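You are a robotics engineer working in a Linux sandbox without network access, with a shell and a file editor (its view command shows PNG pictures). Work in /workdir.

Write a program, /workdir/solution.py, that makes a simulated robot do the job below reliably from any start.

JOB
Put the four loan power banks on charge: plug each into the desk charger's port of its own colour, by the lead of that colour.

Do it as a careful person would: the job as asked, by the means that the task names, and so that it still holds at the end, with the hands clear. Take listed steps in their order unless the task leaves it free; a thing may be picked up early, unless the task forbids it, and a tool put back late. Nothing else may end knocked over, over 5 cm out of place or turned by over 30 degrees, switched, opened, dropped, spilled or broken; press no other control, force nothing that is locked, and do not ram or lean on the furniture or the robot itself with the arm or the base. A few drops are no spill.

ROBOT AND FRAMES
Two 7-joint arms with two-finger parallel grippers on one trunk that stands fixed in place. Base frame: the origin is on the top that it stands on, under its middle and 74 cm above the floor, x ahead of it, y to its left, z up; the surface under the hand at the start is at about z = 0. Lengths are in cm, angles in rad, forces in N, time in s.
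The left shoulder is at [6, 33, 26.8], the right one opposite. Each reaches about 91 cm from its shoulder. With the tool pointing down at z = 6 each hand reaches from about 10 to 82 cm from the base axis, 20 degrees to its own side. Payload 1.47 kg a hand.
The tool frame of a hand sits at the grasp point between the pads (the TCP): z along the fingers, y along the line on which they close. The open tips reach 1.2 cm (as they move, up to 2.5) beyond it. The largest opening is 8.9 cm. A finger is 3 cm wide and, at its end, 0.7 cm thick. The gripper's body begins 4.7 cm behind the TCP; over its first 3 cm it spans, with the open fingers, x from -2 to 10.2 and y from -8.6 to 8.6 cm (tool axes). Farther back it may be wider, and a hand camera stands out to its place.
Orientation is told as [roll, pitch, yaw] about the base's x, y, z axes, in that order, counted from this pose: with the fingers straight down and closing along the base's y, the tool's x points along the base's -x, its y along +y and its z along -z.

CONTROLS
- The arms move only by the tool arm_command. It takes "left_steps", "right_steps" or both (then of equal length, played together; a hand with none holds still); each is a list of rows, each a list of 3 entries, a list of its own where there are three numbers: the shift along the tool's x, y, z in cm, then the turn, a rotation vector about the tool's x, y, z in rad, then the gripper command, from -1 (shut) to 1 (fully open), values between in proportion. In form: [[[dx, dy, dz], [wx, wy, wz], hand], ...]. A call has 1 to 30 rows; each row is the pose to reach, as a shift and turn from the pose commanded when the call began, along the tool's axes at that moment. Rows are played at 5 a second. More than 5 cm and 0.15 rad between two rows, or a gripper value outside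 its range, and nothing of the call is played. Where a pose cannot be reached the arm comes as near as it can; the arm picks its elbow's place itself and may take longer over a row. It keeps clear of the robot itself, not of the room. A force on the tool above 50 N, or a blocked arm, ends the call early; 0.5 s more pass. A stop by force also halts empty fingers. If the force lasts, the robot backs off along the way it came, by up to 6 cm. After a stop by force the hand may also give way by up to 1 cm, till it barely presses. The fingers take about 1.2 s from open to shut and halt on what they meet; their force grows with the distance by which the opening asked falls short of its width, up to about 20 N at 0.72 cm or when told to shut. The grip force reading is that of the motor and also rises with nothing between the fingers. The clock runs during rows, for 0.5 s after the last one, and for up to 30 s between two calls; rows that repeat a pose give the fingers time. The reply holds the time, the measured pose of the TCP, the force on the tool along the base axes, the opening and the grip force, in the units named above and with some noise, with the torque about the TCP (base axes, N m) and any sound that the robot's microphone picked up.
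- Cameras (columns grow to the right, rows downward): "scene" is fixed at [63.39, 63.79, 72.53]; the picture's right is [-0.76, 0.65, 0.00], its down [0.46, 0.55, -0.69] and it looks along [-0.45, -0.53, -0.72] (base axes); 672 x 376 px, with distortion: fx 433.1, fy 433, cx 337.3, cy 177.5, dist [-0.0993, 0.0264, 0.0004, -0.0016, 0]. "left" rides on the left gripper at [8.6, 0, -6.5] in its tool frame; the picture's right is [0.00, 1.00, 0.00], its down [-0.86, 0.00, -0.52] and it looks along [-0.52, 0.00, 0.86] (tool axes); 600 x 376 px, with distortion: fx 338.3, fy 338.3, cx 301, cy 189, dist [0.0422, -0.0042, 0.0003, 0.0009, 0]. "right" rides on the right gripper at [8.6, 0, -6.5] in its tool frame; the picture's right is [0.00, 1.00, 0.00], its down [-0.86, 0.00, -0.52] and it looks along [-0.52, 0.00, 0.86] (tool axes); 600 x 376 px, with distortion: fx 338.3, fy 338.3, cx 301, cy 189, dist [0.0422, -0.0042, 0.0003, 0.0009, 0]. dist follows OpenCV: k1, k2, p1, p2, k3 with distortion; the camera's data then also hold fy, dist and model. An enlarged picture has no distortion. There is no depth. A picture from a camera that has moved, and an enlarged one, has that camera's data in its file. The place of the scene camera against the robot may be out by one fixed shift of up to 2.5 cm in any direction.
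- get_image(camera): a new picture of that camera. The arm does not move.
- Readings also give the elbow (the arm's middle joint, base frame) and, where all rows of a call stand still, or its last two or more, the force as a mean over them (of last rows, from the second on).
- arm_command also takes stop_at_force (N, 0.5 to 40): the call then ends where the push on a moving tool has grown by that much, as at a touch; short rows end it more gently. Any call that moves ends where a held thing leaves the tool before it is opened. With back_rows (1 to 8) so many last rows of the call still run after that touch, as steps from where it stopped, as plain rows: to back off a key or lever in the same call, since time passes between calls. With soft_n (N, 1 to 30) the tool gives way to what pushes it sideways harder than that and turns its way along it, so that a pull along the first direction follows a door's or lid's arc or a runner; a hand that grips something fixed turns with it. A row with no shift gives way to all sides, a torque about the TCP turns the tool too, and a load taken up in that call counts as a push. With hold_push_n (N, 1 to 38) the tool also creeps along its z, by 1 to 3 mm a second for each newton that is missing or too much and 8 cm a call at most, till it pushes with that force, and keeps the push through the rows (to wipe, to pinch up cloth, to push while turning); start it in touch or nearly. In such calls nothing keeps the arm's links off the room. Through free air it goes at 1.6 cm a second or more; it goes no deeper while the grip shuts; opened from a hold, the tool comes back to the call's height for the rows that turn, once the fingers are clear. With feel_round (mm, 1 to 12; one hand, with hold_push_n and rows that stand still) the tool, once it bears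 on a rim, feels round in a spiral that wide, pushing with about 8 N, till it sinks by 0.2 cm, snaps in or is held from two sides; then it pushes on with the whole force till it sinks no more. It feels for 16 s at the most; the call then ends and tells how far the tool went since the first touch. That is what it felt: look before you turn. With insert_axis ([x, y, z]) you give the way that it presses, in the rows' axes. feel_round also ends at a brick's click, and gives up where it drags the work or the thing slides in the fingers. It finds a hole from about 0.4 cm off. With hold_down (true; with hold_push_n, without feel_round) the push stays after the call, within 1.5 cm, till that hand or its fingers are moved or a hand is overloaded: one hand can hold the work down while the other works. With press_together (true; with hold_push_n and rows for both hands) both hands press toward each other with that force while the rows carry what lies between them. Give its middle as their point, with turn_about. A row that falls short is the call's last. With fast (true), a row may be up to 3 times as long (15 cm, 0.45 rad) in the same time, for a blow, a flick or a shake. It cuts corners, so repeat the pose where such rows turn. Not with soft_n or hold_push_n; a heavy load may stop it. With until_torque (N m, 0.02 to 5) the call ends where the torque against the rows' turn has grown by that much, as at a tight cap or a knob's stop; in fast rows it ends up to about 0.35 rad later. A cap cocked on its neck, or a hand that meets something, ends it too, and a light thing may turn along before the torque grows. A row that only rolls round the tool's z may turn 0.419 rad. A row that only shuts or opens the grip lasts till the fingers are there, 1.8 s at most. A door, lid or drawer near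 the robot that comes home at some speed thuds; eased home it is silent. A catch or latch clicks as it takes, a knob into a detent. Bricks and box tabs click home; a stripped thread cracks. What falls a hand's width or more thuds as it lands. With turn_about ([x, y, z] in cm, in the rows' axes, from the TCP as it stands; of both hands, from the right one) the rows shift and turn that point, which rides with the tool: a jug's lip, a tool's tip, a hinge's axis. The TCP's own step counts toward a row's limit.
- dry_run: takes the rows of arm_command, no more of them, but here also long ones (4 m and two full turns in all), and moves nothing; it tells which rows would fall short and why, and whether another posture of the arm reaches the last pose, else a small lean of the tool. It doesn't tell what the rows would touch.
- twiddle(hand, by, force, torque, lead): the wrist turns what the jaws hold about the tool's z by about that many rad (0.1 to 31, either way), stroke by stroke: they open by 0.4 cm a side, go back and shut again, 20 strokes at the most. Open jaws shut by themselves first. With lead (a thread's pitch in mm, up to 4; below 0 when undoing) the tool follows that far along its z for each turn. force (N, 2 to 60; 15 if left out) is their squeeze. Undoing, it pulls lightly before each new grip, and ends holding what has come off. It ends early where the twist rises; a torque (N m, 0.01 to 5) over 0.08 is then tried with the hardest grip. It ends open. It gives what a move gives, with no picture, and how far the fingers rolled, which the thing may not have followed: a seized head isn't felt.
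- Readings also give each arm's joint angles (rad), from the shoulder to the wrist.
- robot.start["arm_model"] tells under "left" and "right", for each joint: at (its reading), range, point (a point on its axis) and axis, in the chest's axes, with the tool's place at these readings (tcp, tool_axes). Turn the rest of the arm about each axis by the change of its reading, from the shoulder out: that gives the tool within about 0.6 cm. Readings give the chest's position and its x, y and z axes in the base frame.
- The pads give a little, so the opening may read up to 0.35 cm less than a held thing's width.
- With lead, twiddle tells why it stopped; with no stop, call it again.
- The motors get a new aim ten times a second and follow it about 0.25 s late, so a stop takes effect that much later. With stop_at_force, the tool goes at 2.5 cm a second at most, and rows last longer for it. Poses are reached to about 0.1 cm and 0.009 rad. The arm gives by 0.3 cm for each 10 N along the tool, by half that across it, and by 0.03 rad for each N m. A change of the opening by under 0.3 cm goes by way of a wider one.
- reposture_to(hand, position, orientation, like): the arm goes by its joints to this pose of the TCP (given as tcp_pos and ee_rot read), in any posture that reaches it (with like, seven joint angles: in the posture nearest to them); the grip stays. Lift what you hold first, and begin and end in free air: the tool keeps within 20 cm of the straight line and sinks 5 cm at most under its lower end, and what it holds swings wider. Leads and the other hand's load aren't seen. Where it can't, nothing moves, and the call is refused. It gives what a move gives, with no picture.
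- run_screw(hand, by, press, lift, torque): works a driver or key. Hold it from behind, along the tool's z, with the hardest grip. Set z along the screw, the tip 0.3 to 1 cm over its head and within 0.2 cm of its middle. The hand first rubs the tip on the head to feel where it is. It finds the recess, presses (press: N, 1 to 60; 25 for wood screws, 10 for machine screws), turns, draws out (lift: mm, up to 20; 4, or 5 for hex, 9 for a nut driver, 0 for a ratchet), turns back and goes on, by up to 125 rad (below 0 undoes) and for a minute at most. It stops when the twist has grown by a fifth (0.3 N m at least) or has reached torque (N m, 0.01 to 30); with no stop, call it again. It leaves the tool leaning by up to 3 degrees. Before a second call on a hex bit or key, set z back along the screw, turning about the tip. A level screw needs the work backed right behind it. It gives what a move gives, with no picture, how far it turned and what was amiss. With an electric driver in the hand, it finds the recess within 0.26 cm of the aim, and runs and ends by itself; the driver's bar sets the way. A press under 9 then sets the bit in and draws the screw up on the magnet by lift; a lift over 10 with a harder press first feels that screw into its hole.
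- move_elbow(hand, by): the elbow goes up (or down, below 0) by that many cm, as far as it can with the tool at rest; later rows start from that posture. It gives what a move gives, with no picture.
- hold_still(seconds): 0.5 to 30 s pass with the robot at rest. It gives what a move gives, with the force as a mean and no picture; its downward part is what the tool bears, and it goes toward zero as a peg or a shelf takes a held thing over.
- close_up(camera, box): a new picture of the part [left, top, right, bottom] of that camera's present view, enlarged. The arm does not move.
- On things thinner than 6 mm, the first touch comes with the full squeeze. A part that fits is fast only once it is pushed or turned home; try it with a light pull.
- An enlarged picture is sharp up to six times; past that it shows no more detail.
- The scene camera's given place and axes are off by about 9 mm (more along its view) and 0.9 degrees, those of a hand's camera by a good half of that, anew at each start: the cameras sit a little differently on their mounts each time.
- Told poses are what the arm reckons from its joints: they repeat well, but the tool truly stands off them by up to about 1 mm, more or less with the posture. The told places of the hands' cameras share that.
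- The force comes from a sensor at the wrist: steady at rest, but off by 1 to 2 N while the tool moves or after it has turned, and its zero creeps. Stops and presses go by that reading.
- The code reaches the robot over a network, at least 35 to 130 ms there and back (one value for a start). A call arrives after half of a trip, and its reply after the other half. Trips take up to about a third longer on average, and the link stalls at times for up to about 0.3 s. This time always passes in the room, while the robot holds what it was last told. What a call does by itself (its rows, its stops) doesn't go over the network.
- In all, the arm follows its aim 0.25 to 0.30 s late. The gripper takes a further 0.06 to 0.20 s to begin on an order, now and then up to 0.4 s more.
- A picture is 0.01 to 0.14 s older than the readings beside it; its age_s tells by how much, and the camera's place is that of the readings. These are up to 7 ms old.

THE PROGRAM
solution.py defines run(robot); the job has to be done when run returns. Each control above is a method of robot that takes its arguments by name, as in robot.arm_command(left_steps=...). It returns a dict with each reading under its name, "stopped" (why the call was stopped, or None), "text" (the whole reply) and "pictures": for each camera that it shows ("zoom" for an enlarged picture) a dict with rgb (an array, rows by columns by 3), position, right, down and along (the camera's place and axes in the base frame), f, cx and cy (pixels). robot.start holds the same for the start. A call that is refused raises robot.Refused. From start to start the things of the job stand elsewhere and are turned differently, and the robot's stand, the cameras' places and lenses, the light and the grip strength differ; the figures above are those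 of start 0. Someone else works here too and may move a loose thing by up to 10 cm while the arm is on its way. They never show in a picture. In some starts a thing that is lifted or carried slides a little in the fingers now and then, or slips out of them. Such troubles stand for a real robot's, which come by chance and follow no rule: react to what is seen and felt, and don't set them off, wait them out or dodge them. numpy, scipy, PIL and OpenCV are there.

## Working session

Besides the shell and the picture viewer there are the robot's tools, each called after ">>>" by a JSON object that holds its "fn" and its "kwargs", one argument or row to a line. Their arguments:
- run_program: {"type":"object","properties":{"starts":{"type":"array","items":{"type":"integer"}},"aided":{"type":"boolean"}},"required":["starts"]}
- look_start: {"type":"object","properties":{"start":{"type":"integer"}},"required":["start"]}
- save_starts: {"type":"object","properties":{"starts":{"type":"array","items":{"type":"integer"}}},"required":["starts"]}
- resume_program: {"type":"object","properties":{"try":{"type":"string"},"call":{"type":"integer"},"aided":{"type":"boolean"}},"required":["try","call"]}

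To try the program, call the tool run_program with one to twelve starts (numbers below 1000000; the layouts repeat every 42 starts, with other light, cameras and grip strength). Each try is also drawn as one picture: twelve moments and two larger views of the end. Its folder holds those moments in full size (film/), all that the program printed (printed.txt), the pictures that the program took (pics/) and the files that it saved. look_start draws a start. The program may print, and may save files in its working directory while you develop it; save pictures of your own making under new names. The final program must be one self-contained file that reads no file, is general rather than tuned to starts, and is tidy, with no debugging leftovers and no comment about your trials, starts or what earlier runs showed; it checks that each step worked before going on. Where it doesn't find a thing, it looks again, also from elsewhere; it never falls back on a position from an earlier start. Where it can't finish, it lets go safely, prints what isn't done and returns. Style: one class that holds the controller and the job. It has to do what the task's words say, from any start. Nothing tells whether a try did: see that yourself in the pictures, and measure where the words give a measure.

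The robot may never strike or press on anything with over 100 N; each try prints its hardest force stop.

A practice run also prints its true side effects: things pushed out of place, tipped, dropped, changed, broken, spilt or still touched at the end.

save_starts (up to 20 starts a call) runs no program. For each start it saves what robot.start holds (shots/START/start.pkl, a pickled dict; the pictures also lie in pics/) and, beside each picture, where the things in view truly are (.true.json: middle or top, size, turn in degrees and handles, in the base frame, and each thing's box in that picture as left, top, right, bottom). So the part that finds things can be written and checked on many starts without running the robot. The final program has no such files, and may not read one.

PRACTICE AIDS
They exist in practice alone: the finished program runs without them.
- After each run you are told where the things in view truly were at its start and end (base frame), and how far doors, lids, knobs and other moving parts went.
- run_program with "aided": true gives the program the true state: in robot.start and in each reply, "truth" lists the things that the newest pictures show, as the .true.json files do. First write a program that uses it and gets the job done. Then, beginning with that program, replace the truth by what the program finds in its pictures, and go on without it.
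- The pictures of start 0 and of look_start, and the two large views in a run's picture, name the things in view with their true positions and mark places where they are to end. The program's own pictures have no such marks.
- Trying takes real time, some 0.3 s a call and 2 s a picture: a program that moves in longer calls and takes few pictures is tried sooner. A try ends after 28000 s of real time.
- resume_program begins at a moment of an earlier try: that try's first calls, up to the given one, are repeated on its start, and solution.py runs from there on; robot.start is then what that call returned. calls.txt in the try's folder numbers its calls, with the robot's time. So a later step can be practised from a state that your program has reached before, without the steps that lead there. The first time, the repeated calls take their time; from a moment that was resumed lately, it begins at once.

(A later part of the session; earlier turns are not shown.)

View /workdir/v/t.png

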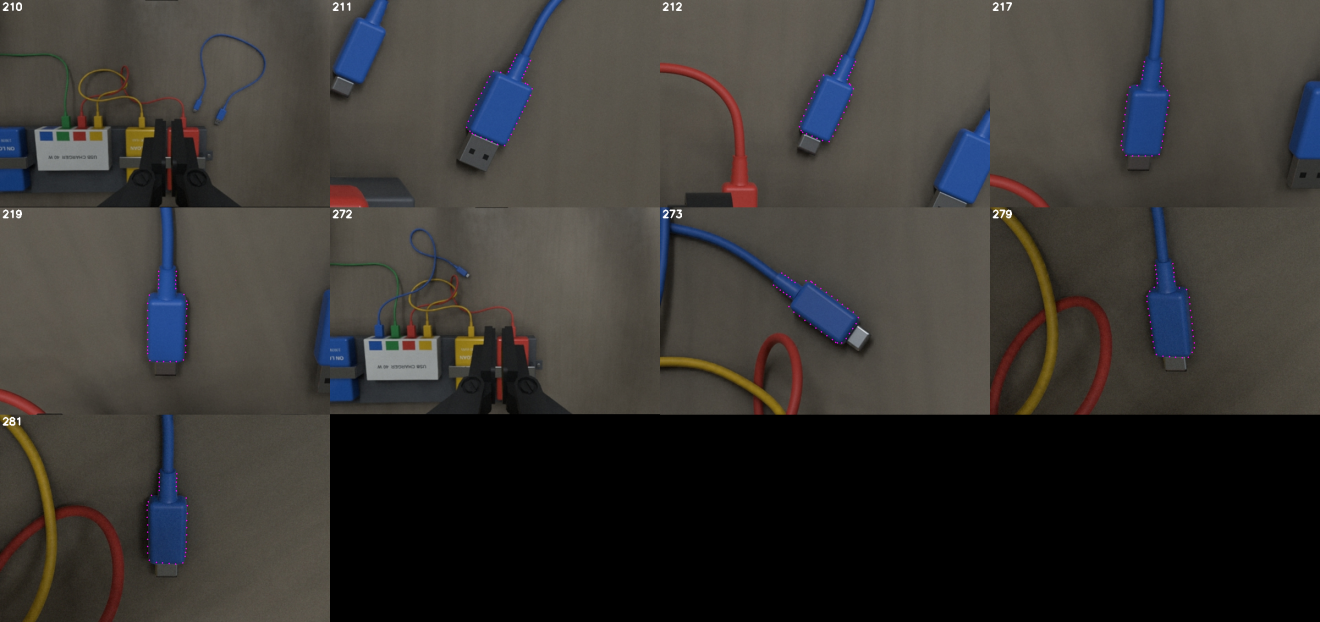

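```bash
cd /workdir && wc -l src/*.py && cat src/a_vision.py
```

```text
  512 src/a_vision.py
  787 src/b_job.py
 1299 total
"""Put four power banks on charge, each by the lead and charger port of its colour.

The printed patches of the charger locate the rack and calibrate the hand
cameras. Each plug is then found on the desk, gripped by its sides, measured in
the fingers and pushed into its port until it snaps. Lengths are in cm.
"""
from collections import Counter, defaultdict
from functools import partial
from itertools import combinations, product
from types import SimpleNamespace

import cv2
import numpy as np
from scipy import ndimage
from scipy.optimize import least_squares
from scipy.spatial import cKDTree
from scipy.spatial.transform import Rotation

SIDE = {"left": 1, "right": -1}
OTHER = {"left": "right", "right": "left"}

# Log ratios (red to green, blue to green) of white, and of each colour against it.
WHITE = (0.02, -0.04)
HUES = {"red": (1.0, -0.13), "yellow": (0.2, -1.45), "green": (-0.76, -0.54), "blue": (-0.56, 0.58)}

# Half sizes of a plug's body, the length of its metal shell, and the half
# sizes of the dark mouth of the port that takes it.
PLUGS = {
    "wide": SimpleNamespace(half=np.array([1.3, 0.8, 0.45]), shell=1.2, mouth=(0.66, 0.28)),
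    "small": SimpleNamespace(half=np.array([1.2, 0.65, 0.4]), shell=0.7, mouth=(0.478, 0.18)),
}
MATE = {"wide": "small", "small": "wide"}
ROUNDING = 0.2
SLEEVE_RADIUS = 0.28
CORD_WIDTH = 0.28
LEAD_SPAN = 30.0        # how far apart a lead's plugs get without a pull on the cord
RIM = 0.08
CORNERS = np.array(list(product((-1, 1), repeat=3)))

# The rack, in a frame at the middle of the charger's row of ports, x inward.
PORT_HEIGHT = 4.2
CHARGER_PORTS = (np.arange(4) - 1.5) * 3.4
BANK_PORTS = (-23.5, -14.5, 14.5, 23.5)
PATCH_HALF_WIDTH = 1.3
TOP_PATCH_X = (0.395, 2.385)
TOP_PATCH_Z = 1.613
FRONT_PATCH_X = 0.04
FRONT_PATCH_TOP = 1.28
RACK_PLAN = ((0.0, 16.0), (-29.4, 29.4))
PAINTED_BOX = ((-0.15, 16.0), (-27.5, 27.5), (-1.35, 1.75))
# Front, half width and top of the charger, the row of banks, the base and the clamps.
RACK_BLOCKS = ((0.0, 7.6, 1.6), (0.0, 27.3, 1.2), (0.5, 29.4, -1.2), (6.0, 28.8, 1.9))

# The hand, in a frame at the TCP: x away from its camera, z up the fingers.
TO_TOOL = np.diag([-1.0, 1.0, -1.0])
CAMERA_PLACE = np.array([-8.6, 0.0, 6.5])
CAMERA_AXIS = np.array([0.517, 0.0, -0.856])
FINGER_REACH = 2.53
FINGER_HALF_WIDTH = 1.6
# Heights above the fingertips, and how thick a finger with its linkage is there.
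FINGER_PROFILE = ((0.0, 1.0, 4.5, 5.3, 5.8, 7.1), (0.75, 1.4, 1.4, 2.15, 2.85, 5.2))
FULL_OPENING = 8.89
GRIP_PLAY = 1.1         # the fingers come down this much wider than a plug
CORD_OPENING = 1.7
DESK_GRIP = 2.62        # height of the TCP with the fingertips just off the desk
GRIP_DEPTH = 2.2        # a held plug's axis lies this far below the TCP
OVERHANG = 0.45         # and its body juts out of the fingers by this much
# Grips, as shifts along a plug: the one for plugging in, then by its nose, its rear, its sleeve.
GRIP_SHIFTS = (0.0, 2.2, -1.25, -2.4)

REACH = (19.0, 68.0)    # of an upright hand at desk level, from its shoulder
ELBOW_HELP = 0.5        # rad by which the elbow may extend the wrist's range
ARM_GIVE = 0.07         # cm of extra travel for each newton that a push is to reach
SWING_HEIGHT = 16.0
HOVER_HEIGHT = 11.0
CARRY_HEIGHT = 8.8
STANDOFF = 2.3          # from plug tip to port while the grip is measured
LOOKOUTS = ((-6, 20), (-13, 7), (1, 33), (1, 7))    # in the rack's frame, to a hand's own side
ATTEMPTS = 10           # at one lead in a row
PATIENCE = 3            # of them may fail
ROUNDS = 2
# Sideways and upward offsets at which a port is tried, in turn.
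PROBES = ((0, 0.07), (0, 0.07), (0, 0.3), (0, -0.15), (0.13, 0.1), (-0.13, 0.1))


def turn(angles):
    """Rotation matrix of [roll, pitch, yaw]."""
    return Rotation.from_euler("xyz", angles).as_matrix()


def placed(pose, points):
    """Points given in the frame of a pose [x, y, z, roll, pitch, yaw], in the base frame."""
    return np.asarray(points, float) @ turn(pose[3:]).T + pose[:3]


def within(pose, points):
    """Points given in the base frame, in the frame of a pose."""
    return (np.asarray(points, float) - pose[:3]) @ turn(pose[3:])


def wrapped(angle):
    return (angle + np.pi) % (2 * np.pi) - np.pi


def unit(vectors):
    return vectors / np.linalg.norm(vectors, axis=-1, keepdims=True)


# ---------------------------------------------------------------- cameras

def make_view(picture, mount, white):
    """A picture with its camera model, corrected for mount error and colour cast."""
    left, _, right = np.linalg.svd([picture["right"], picture["down"], picture["along"]])
    rgb = np.asarray(picture["rgb"], np.float32)
    view = SimpleNamespace(
        rgb=rgb, size=np.array(rgb.shape[1::-1]),
        chroma=chroma(cv2.GaussianBlur(rgb, (0, 0), 0.8)) - np.float32(white),
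        told_origin=np.array(picture["position"], float), told_axes=left @ right,
        focal=np.array([picture["f"], picture.get("fy", picture["f"])], float),
        centre=np.array([picture["cx"], picture["cy"]], float),
        dist=np.array(picture.get("dist", np.zeros(5)), float))
    return remount(view, mount)


def remount(view, mount):
    """Apply a mount error: a shift and a rotation vector in the camera's axes."""
    view.origin = view.told_origin + mount[:3] @ view.told_axes
    view.axes = Rotation.from_rotvec(mount[3:]).as_matrix() @ view.told_axes
    return view


def project(view, points):
    seen = (np.asarray(points, float) - view.origin) @ view.axes.T
    depth = np.maximum(seen[..., 2], 0.5)
    x, y = seen[..., 0] / depth, seen[..., 1] / depth
    k1, k2, p1, p2, k3 = view.dist
    r = np.minimum(x * x + y * y, 2.0)
    gain = 1 + r * (k1 + r * (k2 + r * k3))
    bent = np.stack([x * gain + 2 * p1 * x * y + p2 * (r + 2 * x * x),
                     y * gain + 2 * p2 * x * y + p1 * (r + 2 * y * y)], -1)
    return bent * view.focal + view.centre


def on_level(view, pixels, height):
    """Where the rays through the pixels meet a level plane."""
    (fx, fy), (cx, cy) = view.focal, view.centre
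    matrix = np.array([[fx, 0, cx], [0, fy, cy], [0, 0, 1]])
    flat = cv2.undistortPoints(np.array(pixels, float).reshape(-1, 1, 2), matrix, view.dist)[:, 0]
    rays = np.c_[flat, np.ones(len(flat))] @ view.axes
    return view.origin + rays * ((height - view.origin[2]) / np.minimum(rays[:, 2:], -0.05))


def scale_at(view, point):
    """Pixels per cm at a point."""
    return view.focal[0] / max((point - view.origin) @ view.axes[2], 1.0)


def in_picture(view, pixels, margin=2):
    return ((pixels > margin) & (pixels < view.size - 1 - margin)).all(-1)


def sample(image, pixels):
    pixels = np.asarray(pixels, np.float32)
    grid = pixels.reshape(len(pixels), -1, 2)
    values = cv2.remap(image, grid, None, cv2.INTER_LINEAR, borderMode=cv2.BORDER_REPLICATE)
    return values.reshape(pixels.shape[:-1] + image.shape[2:])


def chroma(rgb):
    logs = np.log(rgb + 8)
    return logs[..., ::2] - logs[..., 1:2]


def tint(view, colour):
    """Per pixel, about 1 on the colour and 0 or less on anything else."""
    a, b = HUES[colour]
    u, v = view.chroma[..., 0], view.chroma[..., 1]
    return (u * a + v * b - np.abs(u * b - v * a)) / (a * a + b * b)


def colour_mask(view, colour, level=0.38):
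    return (tint(view, colour) > level).astype(np.uint8)


def colour_at(view, points):
    """The colour that the picture shows at these points, or None."""
    pixels = project(view, points)
    if not in_picture(view, pixels).all():
        return None
    strength = {colour: np.median(sample(tint(view, colour), pixels)) for colour in HUES}
    best = max(strength, key=strength.get)
    return best if strength[best] > 0.25 else None


def blank_out(mask, view, points):
    """Clear the part of a mask that the convex hull of some points covers."""
    pixels = project(view, points[(points - view.origin) @ view.axes[2] > 1])
    if len(pixels):
        cv2.fillConvexPoly(mask, cv2.convexHull(np.round(pixels).astype(np.int32)), 0)


# ---------------------------------------------------------------- the rack

def top_patches():
    return np.array([(np.mean(TOP_PATCH_X), y, TOP_PATCH_Z) for y in CHARGER_PORTS])


def solid_patches(view, colour):
    """The level place and the pixel of each spot of a colour that is shaped like a top patch."""
    _, labels, stats, centres = cv2.connectedComponentsWithStats(colour_mask(view, colour))
    for index in np.flatnonzero(stats[1:, 4] >= 20) + 1:
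        rows, columns = np.nonzero(labels == index)
        hull = cv2.convexHull(np.c_[columns, rows])[:, 0]
        outline = on_level(view, hull, PORT_HEIGHT + TOP_PATCH_Z)
        middle, sides, _ = cv2.minAreaRect(outline[:, :2].astype(np.float32))
        solid = stats[index, 4] > 0.95 * cv2.contourArea(hull)
        if solid and 1.5 < min(sides) < 2.7 and 2.0 < max(sides) < 3.3:
            yield np.array(middle), centres[index]


def find_charger(view):
    """Rough rack pose and port colours, or None. Cords may lie over two of the four patches."""
    spots = sorted((place for colour in HUES for place, _ in solid_patches(view, colour)),
                   key=lambda place: place[1])
    for first, second in sorted(combinations(spots, 2), key=lambda pair: pair[0][1] - pair[1][1]):
        across = second - first
        for start, end in combinations(top_patches(), 2):
            if abs(np.linalg.norm(across) - np.linalg.norm(end - start)) < 0.5:
                pose = np.array([0, 0, PORT_HEIGHT, 0, 0, np.arctan2(-across[0], across[1])])
                pose[:2] = (first + second - placed(pose, start + end)[:2]) / 2
                colours = [colour_at(view, placed(pose, patch + CORNERS * [0.6, 0.8, 0]))
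                           for patch in top_patches()]
                if set(colours) == set(HUES):
                    return pose, colours
    return None


def patch_centres(view, rack, colours):
    """Pairs of a top patch's middle (rack frame) and its pixel."""
    return [(patch, pixel) for colour, patch in zip(colours, top_patches())
            for place, pixel in solid_patches(view, colour)
            if np.linalg.norm(place - placed(rack, patch)[:2]) < 2]


def charger_edges():
    """Points on the borders of the charger's patches and the borders' directions."""
    near, far = TOP_PATCH_X
    lines = []
    for y in CHARGER_PORTS:
        sides = (y - PATCH_HALF_WIDTH, y + PATCH_HALF_WIDTH)
        for x, z in ((near, TOP_PATCH_Z), (far, TOP_PATCH_Z), (FRONT_PATCH_X, FRONT_PATCH_TOP)):
            lines.append([(x, side, z) for side in sides])
        for side in sides:
            lines.append([(near, side, TOP_PATCH_Z), (far, side, TOP_PATCH_Z)])
            lines.append([(FRONT_PATCH_X, side, -0.8), (FRONT_PATCH_X, side, FRONT_PATCH_TOP)])
    start, end = np.array(lines).transpose(1, 0, 2)
    shares = np.linspace(0.15, 0.85, 5)
    points = np.concatenate([start + share * (end - start) for share in shares])
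    return points, np.tile(unit(end - start), (len(shares), 1))


def find_edges(view, points, directions, reach):
    """The strongest edge across each model edge: pixels, normals and which are valid."""
    pixels = project(view, points)
    along = unit(project(view, points + 0.01 * directions) - pixels)
    normals = along[:, ::-1] * [1, -1]
    offsets = np.arange(-reach - 2, reach + 2.01, 0.25)
    scan = pixels[:, None] + offsets[:, None] * normals[:, None]
    profile = np.mean([sample(view.rgb, scan + k * along[:, None]) for k in (-1, 0, 1)], axis=0)
    slope = np.linalg.norm(ndimage.gaussian_filter1d(profile, 3, axis=1, order=1), axis=2)
    peak = slope[:, 8:-8].argmax(1) + 8
    before, top, after = (slope[np.arange(len(peak)), peak + k] for k in (-1, 0, 1))
    fine = 0.5 * (before - after) / np.minimum(before - 2 * top + after, -1e-6)
    shift = offsets[peak] + 0.25 * np.clip(fine, -1, 1)
    valid = (top > 1.5) & (top >= before) & (top >= after) & in_picture(view, pixels, reach + 3)
    return pixels + shift[:, None] * normals, normals, valid


def fit_charger(views, rack, colours):
    """Mount error of a camera and pose of the rack from several views, or None."""
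    def pose_of(x):
        return np.r_[x[6:9], 0, 0, x[9]]

    def priors(x):
        return np.r_[x[:3] / 1.0, x[3:6] / 0.02, (x[8] - PORT_HEIGHT) / 0.1]

    def centre_errors(x):
        return np.concatenate([project(remount(view, x[:6]), placed(pose_of(x), patch)) - pixel
                               for view, patch, pixel in centres] + [priors(x)])

    def edge_points(x, index):
        return placed(pose_of(x), points) + x[10 + 3 * index:13 + 3 * index]

    def edge_errors(x):
        errors = []
        for index, (view, (pixels, normals, valid)) in enumerate(zip(views, found)):
            offsets = project(remount(view, x[:6]), edge_points(x, index)) - pixels
            errors.append((offsets * normals).sum(1)[valid])
        return np.concatenate(errors + [0.3 * priors(x), x[10:] / 0.07])

    centres = [(view, *pair) for view in views for pair in patch_centres(view, rack, colours)]
    if len(centres) < 9:
        return None
    x = least_squares(centre_errors, np.r_[np.zeros(6), rack[:3], rack[5]], loss="soft_l1", f_scale=2).x
    # Each view gets a small shift of its own, for the arm's error in that posture.
    x = np.r_[x, np.zeros(3 * len(views))]
    points, directions = charger_edges()
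    for reach in (4, 2):
        found = [find_edges(remount(view, x[:6]), edge_points(x, index),
                            directions @ turn(pose_of(x)[3:]).T, reach)
                 for index, view in enumerate(views)]
        fit = least_squares(edge_errors, x, loss="soft_l1", f_scale=0.4, x_scale="jac", max_nfev=20)
        x = fit.x
    if np.median(np.abs(fit.fun)) > 0.35 or len(fit.fun) < 0.6 * len(points) * len(views):
        return None
    return x[:6], pose_of(x)


def find_port(view, port, kind, reach):
    """Refine a port's pose within its face by the grey rim round its mouth, or None."""
    cell = 0.01
    mouth = np.array(PLUGS[kind].mouth)

    def grid(margin):
        counts = np.round((mouth + margin) / cell).astype(int)
        return np.meshgrid(*(np.arange(-n, n + 1) * cell for n in counts), indexing="ij")

    y, z = grid(2.5 * RIM)
    outside = np.maximum(np.abs(y) - mouth[0], np.abs(z) - mouth[1])
    template = cv2.GaussianBlur(np.float32((outside > 0) & (outside <= RIM)), (0, 0), 1.5)
    y, z = grid(2.5 * RIM + reach)
    face = sample(view.rgb, project(view, placed(port, np.stack([0 * y, y, z], -1))))
    grey = cv2.GaussianBlur(face, (0, 0), 1.0).min(2)
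    ridges = cv2.morphologyEx(grey, cv2.MORPH_TOPHAT, np.ones((17, 17), np.uint8))
    match = cv2.matchTemplate(np.sqrt(ridges + 2), template, cv2.TM_CCOEFF_NORMED)
    best = np.array(np.unravel_index(match.argmax(), match.shape))
    shift = (best - (np.array(match.shape) - 1) / 2) * cell
    note("port match", match.max(), shift)  #DBG
    if match.max() < 0.4 or np.abs(shift).max() > reach - cell:
        return None
    return np.r_[placed(port, [0, *shift]), port[3:]]


# ---------------------------------------------------------------- plugs

def distance_field(mask):
    """Pixels to the border of a mask, negative inside."""
    inside = cv2.distanceTransform(mask, cv2.DIST_L2, 5)
    outside = cv2.distanceTransform(1 - mask, cv2.DIST_L2, 5)
    field = np.clip(np.where(mask > 0, 0.5 - inside, outside - 0.5), -500, 500)
    return cv2.GaussianBlur(field.astype(np.float32), (0, 0), 1.0)


def plug_outline(view, pose, kind):
    """Points (plug frame) on the outline that a plug's body and sleeve show to a camera."""
    half = PLUGS[kind].half
    eye = within(pose, view.origin)
    core = CORNERS * (half - ROUNDING)
    ring = core[cv2.convexHull(np.float32(project(view, placed(pose, core))), returnPoints=False)[:, 0]]
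    edges = np.roll(ring, -1, 0) - ring
    normals = unit(np.cross(ring - eye, edges))
    normals *= np.sign((normals * ring).sum(1))[:, None]
    body = [ring + ROUNDING * unit(normals + np.roll(normals, 1, 0))]
    for corner, edge, normal in zip(ring, edges, normals):
        count = int(np.linalg.norm(np.cross(edge, unit(eye))) / 0.25) + 1
        body.append(corner + np.outer((np.arange(count) + 0.5) / count, edge) + ROUNDING * normal)
    body = np.concatenate(body)

    axis = np.outer(-half[0] - np.arange(0, 1.3, 0.15), [1, 0, 0])
    miss = np.linalg.norm(np.cross(unit(body - eye)[:, None], axis - eye), axis=2).min(1)
    flank = SLEEVE_RADIUS * unit(np.cross([1, 0, 0], eye))
    sleeve = np.concatenate([axis[1:7] + flank, axis[1:7] - flank])
    beyond_body = ((sleeve[:, None] - ring) * normals).sum(2).max(1) > ROUNDING + 0.1
    return np.concatenate([body[miss > SLEEVE_RADIUS + 0.12], sleeve[beyond_body]])


def outline_errors(view, field, pose, outline):
    """How far, in cm, each outline point lies from the border of the plug's colour."""
    pixels = project(view, placed(pose, outline))
    errors = ndimage.map_coordinates(field, pixels.T[::-1], float, order=1, mode="nearest")
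    return errors / scale_at(view, pose[:3])


def fit_outline(sights, kind, pose_of, start, spread):
    """Fit the parameters of pose_of to (view, field) pairs; gives them and the mean misfit.

    spread tells how far each parameter is expected to lie from its start.
    """
    def misfits(x):
        pose = pose_of(x)
        return np.concatenate([outline_errors(view, field, pose, outline)
                               for (view, field), outline in zip(sights, outlines)])

    def errors(x):
        scaled = misfits(x) / tolerance
        return np.r_[np.sign(scaled) * np.sqrt(np.log1p(scaled ** 2)), (x - start) / spread]

    x = start = np.array(start, float)
    for tolerance in (0.1, 0.03):
        outlines = [plug_outline(view, pose_of(x), kind) for view, _ in sights]
        x = least_squares(errors, x, max_nfev=25, ftol=1e-3).x
    return x, np.minimum(np.abs(misfits(x)), 0.15).mean()


def lying_height(kind, roll):
    half = PLUGS[kind].half
    return half[1] * abs(np.sin(roll)) + half[2] * abs(np.cos(roll))


def desk_map(view, mask, low, high, cell, height):
    """A mask as seen from straight above, and the place of each of its cells."""
    x, y = np.meshgrid(*(np.arange(a, b, cell) for a, b in zip(low, high)), indexing="ij")
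    places = np.stack([x, y, np.full_like(x, height)], -1)
    pixels = project(view, places)
    return ((sample(np.float32(mask), pixels) > 0.5) & in_picture(view, pixels)).astype(np.uint8), places


def thick_spots(top, places, cell):
    """Places where a lead is thicker than its cord, the thickest first."""
    depth = cv2.GaussianBlur(cv2.distanceTransform(top, cv2.DIST_L2, 5) * cell, (0, 0), 0.35 / cell)
    spots = []
    while depth.max() > 0.15 and len(spots) < 6:
        spot = places[np.unravel_index(depth.argmax(), depth.shape)]
        depth[np.linalg.norm(places - spot, axis=2) < 1.8] = 0
        spots.append(spot)
    return spots


def recognise_plug(view, mask, spot, kinds):
    """The kind and pose of lying plug that best explain the colour round a spot."""
    cell = 0.08
    top, places = desk_map(view, mask, spot[:2] - 3.6, spot[:2] + 3.6, cell, 0.5)
    count = int(2.6 / cell)
    x, y = np.mgrid[-count:count + 1, -count:count + 1] * cell
    matches = []
    for yaw in np.arange(-np.pi, np.pi, np.pi / 18):
        ahead, aside = x * np.cos(yaw) + y * np.sin(yaw), np.abs(y * np.cos(yaw) - x * np.sin(yaw))
        shape = (np.abs(ahead) < 1.25) & (aside < 0.7) | (ahead < 0) & (aside < SLEEVE_RADIUS)
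        template = np.where(shape, 1, -0.6) * ((ahead > -2.4) & (ahead < 2.0) & (aside < 1.2))
        match = cv2.matchTemplate(np.float32(top), np.float32(template), cv2.TM_CCORR)
        row, column = np.unravel_index(match.argmax(), match.shape)
        matches.append((match.max(), *places[row + count, column + count, :2], yaw))
    best = max(matches)
    rival = max(match for match in matches if abs(wrapped(match[3] - best[3])) > 0.8)

    sights = [(view, distance_field(mask))]
    plugs = []
    for match, kind, roll in product((best, rival), kinds, (0, np.pi / 2)):
        def pose_of(x):
            return np.array([x[0], x[1], lying_height(kind, roll), roll, 0, x[2]])
        x, misfit = fit_outline(sights, kind, pose_of, match[1:], np.ones(3))
        plugs.append(SimpleNamespace(kind=kind, pose=pose_of(x), misfit=misfit, eye=view.origin))
    note("recognise", [(p.kind[0], int(p.pose[3]), round(float(p.misfit), 3)) for p in plugs])  #DBG
    return min(plugs, key=lambda plug: plug.misfit)



def fit_hold(view, hand_pose, colour, kind, expected, felt=False):
    """Place (hand frame) and pitch of a held plug from its front and rear edges, or None.

    One camera cannot tell how far away the plug is: that is kept as expected or,
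    if the plug's forward place was felt, follows from it.
    """
    cell = 0.01
    half = PLUGS[kind].half
    eye = within(hand_pose, view.origin)
    ray = unit((expected[:3] - eye) * [1, 0, 1])
    across = np.cross(ray, [0, 1, 0])
    forward, sideways = np.arange(-2.2, 2.2, cell), np.arange(-1.3, 1.3, cell)
    plane = expected[:3] * [1, 0, 1] + forward[:, None, None] * across + sideways[:, None] * [0, 1, 0]
    image = np.clip(sample(tint(view, colour), project(view, placed(hand_pose, plane))), 0, 1)
    image = ndimage.grey_closing(image, (25, 1))    # bridges highlights

    def borders(places, rising, falling, least, most):
        rise, fall = (np.convolve(profile, np.repeat([1, 0, -1], [6, 1, 6]) / 6, "valid")
                      for profile in (rising, -falling))
        places = places[6:-6]
        span = places - places[:, None]
        strength = np.outer(rise.clip(0), fall.clip(0)) * ((span > least) & (span < most))
        return places[list(np.unravel_index(strength.argmax(), strength.shape))], strength.max()

    body = image[np.abs(forward) < 0.6].mean(0)
    middle = borders(sideways, body, body, 1.85 * half[1], 2.25 * half[1])[0].mean()
    aside = np.abs(sideways - middle)
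    ends, strength = borders(forward, image[:, np.abs(aside - half[1] + 0.17) < 0.04].mean(1),
                             image[:, aside < 0.35].mean(1), half[0], 2.2 * half[0])
    note("edges", ends, middle, strength)  #DBG
    if strength < 0.08:
        return None

    def hold_of(x):
        place = expected[:3] + x[0] * (np.array([0, 0, 1]) if felt else across)
        return np.array([place[0], middle, place[2], x[1]])

    def errors(x):
        corner = turn([0, x[1], 0]) @ ((half - ROUNDING) * [1, 0, 1]) + ROUNDING * across
        sight = hold_of(x)[:3] + [-corner, corner] - eye
        return sight @ across / (sight @ ray) * ((expected[:3] - eye) @ ray) - ends

    return hold_of(least_squares(errors, np.zeros(2)).x)


def bare_shell(view, port, colour, kind):
    """How much of a plug's shell shows in front of its port; infinite if the port is empty."""
    half = PLUGS[kind].half
    out = np.arange(0.15, 2 * half[0] - 0.15, 0.05)
    pixels = project(view, placed(port, [[(-x, y, half[2]) for y in (-0.15, 0, 0.15)] for x in out]))
    shows = {name: np.median(sample(tint(view, name), pixels), axis=1) > 0.25 for name in HUES}
    covered = np.any(list(shows.values()), axis=0)
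    if not shows[colour].any() or covered[out > PLUGS[kind].shell].mean() < 0.7:
        return np.inf
    return np.max(out[~covered & (out < PLUGS[kind].shell)], initial=0)
```

```bash
cd /workdir && sed -n 1,420p src/b_job.py
```

```text
def plug_corners(pose, kind, margin=0.0):
    """Corners of a box round a plug's body and sleeve."""
    return placed(pose, CORNERS * (PLUGS[kind].half + [0.5, 0, 0] + margin) - [0.5, 0, 0])


def seated_pose(port, kind, gap=0.0):
    return np.r_[placed(port, [-PLUGS[kind].half[0] - gap, 0, 0]), port[3:]]


def usual_hold(kind):
    """Place (hand frame) and pitch of a plug that was gripped as intended."""
    return np.array([FINGER_HALF_WIDTH + OVERHANG - PLUGS[kind].half[0], 0, -GRIP_DEPTH, 0])


def held_pose(hand_pose, hold):
    angles = Rotation.from_matrix(turn(hand_pose[3:]) @ turn([0, hold[3], 0])).as_euler("xyz")
    return np.r_[placed(hand_pose, hold[:3]), angles]


def hand_pose_at(port, kind, hold, depth, aside=0.0, up=0.0):
    """The hand's pose that lines a held plug up with a port, its tip that deep in it."""
    shape = PLUGS[kind]
    angles = np.array([0, -hold[3], port[5]])
    middle = placed(port, [depth - shape.shell - shape.half[0], aside, up])
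    return np.r_[middle - turn(angles) @ hold[:3], angles]


def grip_pose(place, kind, yaw, shift=0.0):
    """The hand's pose for gripping a plug whose body has its middle at a place."""
    pose = np.r_[place[:3] + turn([0, 0, yaw]) @ ([shift, 0, 0] - usual_hold(kind)[:3]), 0, 0, yaw]
    pose[2] = max(pose[2], DESK_GRIP)
    return pose


def at_height(pose, height):
    return np.r_[pose[:2], height, pose[3:]]


def on_edge(plug):
    return abs(np.sin(plug.pose[3])) > 0.7


def grip_opening(plug, shift):
    """How far the fingers are open as they come down on a plug."""
    if shift == GRIP_SHIFTS[-1]:
        return CORD_OPENING
    return 2 * PLUGS[plug.kind].half[2 if on_edge(plug) else 1] + GRIP_PLAY


class ChargingJob:
    """The controller and the job. A step that fails raises RuntimeError with the reason."""

    def __init__(self, robot):
        self.robot = robot
        self.reading = robot.start
        self.heard = ""
        self.shoulder = {hand: np.array(robot.start["arm_model"][hand]["point"][0][:2]) for hand in SIDE}
        self.aim = {hand: self.measured(hand) for hand in SIDE}
        self.opening = {hand: FULL_OPENING for hand in SIDE}
        self.mount = {hand: np.zeros(6) for hand in SIDE}
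        self.white = {hand: WHITE for hand in SIDE}
        self.rack = None
        self.rack_seen_by = {}
        self.ports = {}         # (colour, kind): the port's place along the rack
        self.last_seen = {}     # (colour, kind): where the plug lay
        self.cords = {}         # colour: desk points that the lead covered in the last overview
        self.bad_places = defaultdict(list)     # (colour, kind): where the plug lay awkwardly
        self.seated = set()
        self.loose = {}         # (colour, kind): how far the plug stands out of its port
        self.misses = Counter() # (colour, kind): failed grips since the last good one
        self.held = None        # (hand, colour, kind) while a plug is in the fingers
        self.tipping_way = 1

    # ------------------------------------------------------------ arms

    def bearing(self, hand, place):
        away = place[:2] - self.shoulder[hand]
        return np.arctan2(away[1], away[0])

    def radius(self, hand, place):
        return np.linalg.norm(place[:2] - self.shoulder[hand])

    def measured(self, hand):
        """The hand's pose, its yaw counted on through full turns as the wrist is wound."""
        pose = np.r_[self.reading[f"{hand}_tcp_pos"], self.reading[f"{hand}_ee_rot"]]
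        wound = self.bearing(hand, pose) + SIDE[hand] * (self.reading[f"{hand}_joint angles"][6] + np.pi)
        pose[5] = wound + wrapped(pose[5] - wound)
        return pose

    def wrist_room(self, hand, pose):
        """How far the wrist is from the end of its range; below 0 the elbow has to help."""
        wound = SIDE[hand] * (pose[5] - self.bearing(hand, pose))
        return min(wound, 2 * np.pi - wound)

    def strain(self, hand, pose):
        """How awkward an upright pose is for an arm; infinite where it is out of reach."""
        radius, room = self.radius(hand, pose), self.wrist_room(hand, pose)
        if not REACH[0] < radius < REACH[1] or room < -ELBOW_HELP:
            return np.inf
        return 2 * max(0, -room) + max(0, radius - 58) / 10 + max(0, 24 - radius) / 5

    def rows(self, hand, poses):
        start, rows = self.aim[hand], []
        tool = turn(start[3:]) @ TO_TOOL
        grip = float(np.clip(2 * self.opening[hand] / FULL_OPENING - 1, -1, 1))
        for pose in poses:
            vector = Rotation.from_matrix(tool.T @ turn(pose[3:]) @ TO_TOOL).as_rotvec()
            if abs(pose[5] - start[5]) > np.pi:
                vector -= 2 * np.pi * unit(vector)
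            rows.append([((pose[:3] - start[:3]) @ tool).tolist(), vector.tolist(), grip])
        return {f"{hand}_steps": rows}

    def reachable(self, hand, poses):
        return "fall short" not in self.robot.dry_run(**self.rows(hand, poses))["text"]

    def play(self, hand, poses, **options):
        """Play one call's rows and keep track of the commanded pose; True if all were reached."""
        start = self.aim[hand]
        self.reading = self.robot.arm_command(**self.rows(hand, poses), **options)
        self.heard += str(self.reading.get("heard", ""))
        stopped, now = self.reading["stopped"], self.measured(hand)
        if not stopped and "out of reach" not in self.reading["text"]:
            self.aim[hand] = poses[-1].copy()
            return True
        if stopped and "row's line" in stopped:
            path = np.concatenate([np.linspace(a, b, 40) for a, b in zip([start] + poses, poses)])
            now = path[np.linalg.norm((path - now) * [1, 1, 1, 3, 3, 3], axis=1).argmin()]
        self.aim[hand] = now
        return False

    def move(self, hand, *waypoints, step=4.0, force=None):
        """Go through waypoints in straight lines; False if stopped, as at the given force."""
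        poses = [self.aim[hand]]
        for goal in waypoints:
            change = goal - poses[-1]
            count = max(np.linalg.norm(change[:3]) / step, np.abs(change[3:]).sum() / 0.145)
            poses.extend(np.linspace(poses[-1], goal, int(np.ceil(count - 1e-6)) + 1)[1:])
        poses = poses[1:] + poses[-1:]
        options = {"stop_at_force": force} if force else {}
        return all(self.play(hand, poses[i:i + 30], **options) for i in range(0, len(poses), 30))

    def glide(self, hand, *waypoints, step=4.0, force=None):
        """A move through free air, which has to get there."""
        if not self.move(hand, *waypoints, step=step, force=force):
            raise RuntimeError(f"the {hand} hand did not get through: "
                               f"{self.reading['stopped'] or 'out of reach'}")
        drift = self.measured(hand) - self.aim[hand]
        self.aim[hand] += drift if np.abs(drift[:3]).max() > 0.3 else 0.3 * drift

    def set_grip(self, hand, opening):
        """Open or shut the fingers in place; gives the opening that they came to."""
        self.opening[hand] = opening
        self.play(hand, [self.aim[hand]] * 2)
        return self.reading[f"{hand}_opening"]

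    def route(self, hand, start, goal, via=()):
        """Waypoints to a goal that turn the wrist evenly and keep off the arm's own base."""
        corners = np.array([start[:2], *via, goal[:2]])
        along = np.r_[0, np.cumsum(np.linalg.norm(np.diff(corners, axis=0), axis=1) + 0.01)]
        wound = [pose[5] - self.bearing(hand, pose) for pose in (start, goal)]
        nearest = min(self.radius(hand, start), self.radius(hand, goal), 26)
        count = int(max(along[-1] / 12, abs(goal[5] - start[5]) / 1.2)) + 1
        waypoints = []
        for gone in np.union1d(along, np.linspace(0, along[-1], count + 1)):
            share = gone / along[-1]
            pose = start + share * (goal - start)
            pose[:2] = [np.interp(gone, along, corners[:, axis]) for axis in (0, 1)]
            away = pose[:2] - self.shoulder[hand]
            pose[:2] += unit(away) * max(0, nearest - np.linalg.norm(away))
            pose[5] = self.bearing(hand, pose) + wound[0] + share * (wound[1] - wound[0])
            waypoints.append(pose)
        return waypoints

    def swing(self, hand, goal):
        """Take the empty hand high over the desk to a pose, the elbow as upright as it can be."""
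        if self.aim[hand][2] < SWING_HEIGHT - 1:
            self.glide(hand, at_height(self.aim[hand], SWING_HEIGHT), step=2.5)
        bearing = self.bearing(hand, goal)
        wrist = np.clip(SIDE[hand] * (goal[5] - bearing) - np.pi, -3, 3)
        self.reading = self.robot.reposture_to(
            hand=hand, position=goal[:3].tolist(), orientation=wrapped(goal[3:]).tolist(),
            like=[float(-SIDE[hand] * bearing), -0.3, 0, 2.2, 0, 1.2, float(wrist)])
        self.aim[hand] = self.measured(hand)
        if self.reading["stopped"]:
            raise RuntimeError(f"the {hand} arm did not get through: {self.reading['stopped']}")

    def park(self, hand):
        rest = np.r_[self.shoulder[hand] + [24, 11 * SIDE[hand]], 32, 0, 0, 0.7 * SIDE[hand]]
        if np.abs(self.aim[hand] - rest).max() > 0.5:
            self.swing(hand, rest)

    def travel(self, hand, goal, opening):
        """Park the other hand, then swing this one to a pose and set its fingers."""
        self.park(OTHER[hand])
        if np.abs((self.aim[hand] - goal) * [1, 1, 1, 10, 10, 10]).max() > 0.3:
            self.swing(hand, at_height(goal, max(goal[2], SWING_HEIGHT)))
        if goal[2] < SWING_HEIGHT or opening != self.opening[hand]:
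            self.opening[hand] = opening
            self.glide(hand, goal)

    # ------------------------------------------------------------ looking

    def look(self, hand):
        picture = self.robot.get_image(camera=hand)["pictures"][hand]
        return make_view(picture, self.mount[hand], self.white[hand])

    def zoom(self, hand, points):
        """An enlarged picture of the part of the present view that holds these points."""
        pose = self.measured(hand)
        right, along = turn(pose[3:]) @ [0, 1, 0], turn(pose[3:]) @ CAMERA_AXIS
        view = make_view(dict(self.robot.start["pictures"][hand], position=placed(pose, CAMERA_PLACE),
                              right=right, down=np.cross(along, right), along=along),
                         self.mount[hand], WHITE)
        pixels = project(view, points)
        half = np.clip((np.ptp(pixels, axis=0) / view.size).max(), 1 / 6, 1) * view.size / 2
        middle = np.clip((pixels.min(0) + pixels.max(0)) / 2, half, view.size - half)
        box = np.round(np.r_[middle - half, middle + half]).astype(int).tolist()
        picture = self.robot.close_up(camera=hand, box=box)["pictures"]["zoom"]
        return make_view(picture, self.mount[hand], self.white[hand])

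    def face(self, hand, point, angles, distance):
        """Point the open hand's camera at a place from a distance."""
        pose = np.r_[point - turn(angles) @ (CAMERA_PLACE + distance * CAMERA_AXIS), angles]
        self.travel(hand, pose, FULL_OPENING)

    def lead_mask(self, view, colour):
        """The pixels of a lead, without the rack and the plugs that sit in it."""
        mask = colour_mask(view, colour)
        box = placed(self.rack, list(product(*(np.linspace(*span, 8) for span in PAINTED_BOX))))
        blank_out(mask, view, box)
        for key in self.seated:
            blank_out(mask, view, plug_corners(seated_pose(self.port(*key), key[1]), key[1], 0.25))
        return mask

    # ------------------------------------------------------------ the rack

    def port(self, colour, kind, hand=None):
        rack = self.rack_seen_by.get(hand, self.rack)
        return np.r_[placed(rack, [0, self.ports[colour, kind], 0]), rack[3:]]

    def nearer_hand(self, place):
        return min(SIDE, key=lambda hand: self.radius(hand, place))

    def rack_views(self):
        """Pictures in which to look for the charger, from one place after another."""
        for hand in SIDE:
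            yield make_view(self.robot.start["pictures"][hand], self.mount[hand], WHITE)
        for (x, y, z), hand in product(((37, 4, 26), (46, 12, 28), (30, 20, 28)), SIDE):
            self.travel(hand, np.array([x, y * SIDE[hand], z, 0, 0, 0.0]), FULL_OPENING)
            yield self.look(hand)

    def calibrate(self, hand, colours):
        """Measure a camera's mount error and the rack's pose on the charger's patches."""
        side, views = SIDE[hand], []
        front = placed(self.rack, list(product((-1, 3.5), (-7.8, 7.8), (-1, 2))))
        for distance in (22, 25):
            for angles in ((0, 0, 0), (-0.35, -0.1, 0.1 * side), (0, -0.45, -0.2 * side),
                           (0.35, -0.1, 0.1 * side), (0, -0.15, 0.7 * side)):
                self.face(hand, front.mean(0), self.rack[3:] + angles, distance)
                views.append(self.zoom(hand, front))
            fit = fit_charger(views, self.rack, colours)
            if fit:
                self.mount[hand], self.rack_seen_by[hand] = fit
                gaps = placed(fit[1], (top_patches()[1:] + top_patches()[:-1]) / 2)
                self.white[hand] = np.median([chroma(sample(view.rgb, project(view, gaps)))
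                                              for view in views], axis=(0, 1))
                note("calibrated", hand, *fit, self.white[hand])  #DBG
                return
        raise RuntimeError(f"the {hand} camera could not be calibrated on the charger")

    def read_banks(self, hand):
        """Read the colours of the banks on a hand's side of the charger."""
        places = [y for y in BANK_PORTS if y * SIDE[hand] > 0]
        for pitch in (0, -0.3, 0.3):
            self.face(hand, placed(self.rack, [0, 15 * SIDE[hand], 0]), self.rack[3:] + [0, pitch, 0], 26)
            view = self.look(hand)
            colours = [colour_at(view, placed(self.rack, [(1.2, y + aside, 1.2) for aside in range(-2, 3)]))
                       for y in places]
            if None not in colours:
                self.ports.update({(colour, "small"): y for colour, y in zip(colours, places)})
                return
        raise RuntimeError("the colours of the banks could not be made out")

    def survey(self):
        """Find the rack, calibrate both cameras and see where ports and plugs are."""
        found = next(filter(None, map(find_charger, self.rack_views())), None)
        if not found:
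            raise RuntimeError("the charger was not found")
        self.rack, colours = found
        self.ports.update({(colour, "wide"): y for colour, y in zip(colours, CHARGER_PORTS)})
        for hand in reversed(SIDE):
            self.calibrate(hand, colours)
            self.rack = np.mean(list(self.rack_seen_by.values()), axis=0)
            self.read_banks(hand)
            _, view = next(self.overviews(self.shoulder[hand]))
            for colour in HUES:
                self.plugs_in_sight(hand, view, colour)
        if len(self.ports) < len(HUES) * len(PLUGS):
            raise RuntimeError("not every colour has a bank")

    # ------------------------------------------------------------ finding plugs

    def overview(self, hand, place):
        """Look down on the desk from above a place and note where the leads lie."""
        yaw = SIDE[hand] * max(0, SIDE[hand] * self.bearing(hand, place))
        self.travel(hand, np.r_[place[:2], 33, 0, 0.4, yaw], 0.4)
        view = self.look(hand)
        for colour in HUES:
            pixels = np.argwhere(self.lead_mask(view, colour))[:, ::-1]
            self.cords[colour] = on_level(view, pixels, 0.2) if len(pixels) else np.empty((0, 3))
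        return view

    def overviews(self, place):
        """(hand, overview) from one point after another, on the side of a place first."""
        sides = sorted(SIDE, key=lambda hand: SIDE[hand] * (self.rack[1] - place[1]))
        for (x, y), hand in product(LOOKOUTS, sides):
            yield hand, self.overview(hand, placed(self.rack, [x, y * SIDE[hand], 0]))

    def expected_place(self, colour, kind):
        if (colour, kind) in self.seated:
            return self.port(colour, kind)[:3]
        return self.last_seen.get((colour, kind), self.port(colour, kind)[:3])

    def plugs_in_sight(self, hand, view, colour):
        """The unplugged plugs of a lead in an overview, each made sure of in an enlarged picture."""
        cell, found = 0.12, {}
        wanted = [kind for kind in PLUGS if (colour, kind) not in self.seated]
        top, places = desk_map(view, self.lead_mask(view, colour), (4, view.origin[1] - 45),
                               (75, view.origin[1] + 45), cell, 0.5)
        for spot in thick_spots(top, places, cell):
            close = self.zoom(hand, spot + CORNERS * [3.2, 3.2, 0])
            plug = recognise_plug(close, self.lead_mask(close, colour), spot, wanted)
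            note("spot", colour, spot, plug.kind, plug.pose, plug.misfit, view=close, plug=(plug.pose, plug.kind))  #DBG
            if plug.misfit < (found[plug.kind].misfit if plug.kind in found else 0.065):
                found[plug.kind] = plug
                self.last_seen[colour, plug.kind] = plug.pose[:3]
            if sum(plug.misfit < 0.04 for plug in found.values()) == len(wanted):
                break
        return found

    def search(self, colour, place):
        """A lead's unplugged plugs, as the first overview that shows any has them."""
        for hand, view in self.overviews(place):
            found = self.plugs_in_sight(hand, view, colour)
            if found:
                return list(found.values())
        return []

    def inspect(self, hand, colour, plug):
        """Measure a lying plug's full pose from above it and from the side."""
        above = at_height(self.aim[hand], HOVER_HEIGHT)
        beside = min((np.r_[placed(above, [0, aside, 3]), above[3:]] for aside in (-5, 5)),
                     key=lambda pose: self.strain(hand, pose))
        sights = []
        for pose in (beside, above) if self.reachable(hand, [beside, above]) else (above,):
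            self.glide(hand, pose)
            view = self.zoom(hand, plug_corners(plug.pose, plug.kind, 1.3))
            sights.append((view, distance_field(self.lead_mask(view, colour))))
        # Its cord may hold the plug above the desk, anywhere on the line of the first sighting.
        upward = np.r_[(plug.eye - plug.pose[:3]) / plug.eye[2], 0, 0, 0]
        pose, misfit = min((fit_outline(sights, plug.kind, np.array, plug.pose + rise * upward,
                                        np.array([1, 1, 0.5, 0.03 + 0.1 * rise, 0.06 + 0.2 * rise, 1]))
                            for rise in (0, 0.8, 1.8, 3.0)), key=lambda fit: fit[1])
        for view, _ in sights:  #DBG
            note("inspect", colour, plug.kind, pose, misfit, view=view, plug=(pose, plug.kind))  #DBG
        if misfit > 0.06:
            raise RuntimeError("the plug does not lie as it was seen")
        return SimpleNamespace(kind=plug.kind, pose=pose, misfit=misfit)

    # ------------------------------------------------------------ planning

    def rack_distance(self, points):
        """Level distance from the rack of the nearest of these points."""
        local = within(self.rack, points).reshape(-1, 3)[:, :2]
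        return np.linalg.norm(local - np.clip(local, *np.transpose(RACK_PLAN)), axis=1).min()

    def fits(self, pose, opening):
        """Whether the fingers keep off the rack and the plugs that sit in it."""
        rims = [np.linspace((front, side * half, top), end, 60) for front, half, top in RACK_BLOCKS
                for side in (-1, 1) for end in ((front, 0, top), (RACK_PLAN[0][1], side * half, top))]
        points = [placed(self.rack, np.concatenate(rims))]
        for colour, kind in self.seated:
            top = list(product((-1, 0, 1), (-1, 1), [1])) + [(-2, 0, 1)]
            points.append(placed(seated_pose(self.port(colour, kind), kind), top * PLUGS[kind].half))
        x, y, z = within(pose, np.concatenate(points)).T
        half_span = opening / 2 + np.interp(z + FINGER_REACH, *FINGER_PROFILE)
        return np.maximum(np.abs(x) - FINGER_HALF_WIDTH, np.abs(y) - half_span).min() > 0.2

    def can_straddle(self, colour, pose, opening):
        """Whether the fingers have room at a pose and catch no other lead there."""
        others = within(pose, np.concatenate([self.cords[other] for other in HUES if other != colour]))
        caught = (np.abs(others[:, :2]) < [FINGER_HALF_WIDTH, opening / 2 + 0.2]).all(1)
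        return caught.sum() < 8 and self.fits(pose, opening)

    def trail(self, colour, kind, place):
        """The way along which a plug at a place is dragged while its mate goes to its port."""
        toward = placed(self.port(colour, MATE[kind]), [-10, 0, -PORT_HEIGHT]) - place
        return np.linspace(place, place + unit(toward) * max(0, np.linalg.norm(toward) - LEAD_SPAN), 10)

    def drag_length(self, colour, kind, place):
        return np.linalg.norm(self.trail(colour, kind, place)[-1] - place)

    def dragged_to_rack(self, colour, kind, place):
        return self.drag_length(colour, kind, place) > 2 and self.rack_distance(self.trail(colour, kind, place)) < 7

    def direct_grips(self, colour, kind, place, yaw):
        """(cost, hand, yaw) for each way to take a plug from a place straight to its port."""
        ready = hand_pose_at(self.port(colour, kind), kind, usual_hold(kind), PLUGS[kind].shell)
        grips = []
        for hand, turns in product(SIDE, (-1, 0, 1)):
            pose = grip_pose(place, kind, wrapped(yaw) + 2 * np.pi * turns)
            swing = abs(pose[5] - ready[5])
            cost = self.strain(hand, pose) + self.strain(hand, ready) + 0.5 * swing
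            if np.isfinite(cost) and swing < np.pi + 0.5:
                grips.append((cost, hand, pose[5]))
        return sorted(grips)

    def resting_place(self, hand, colour, kind, start, slack=0.0, untwist=False):
        """(cost, pose) to lay a held lead down: near, in the clear and easy to take on from.
```

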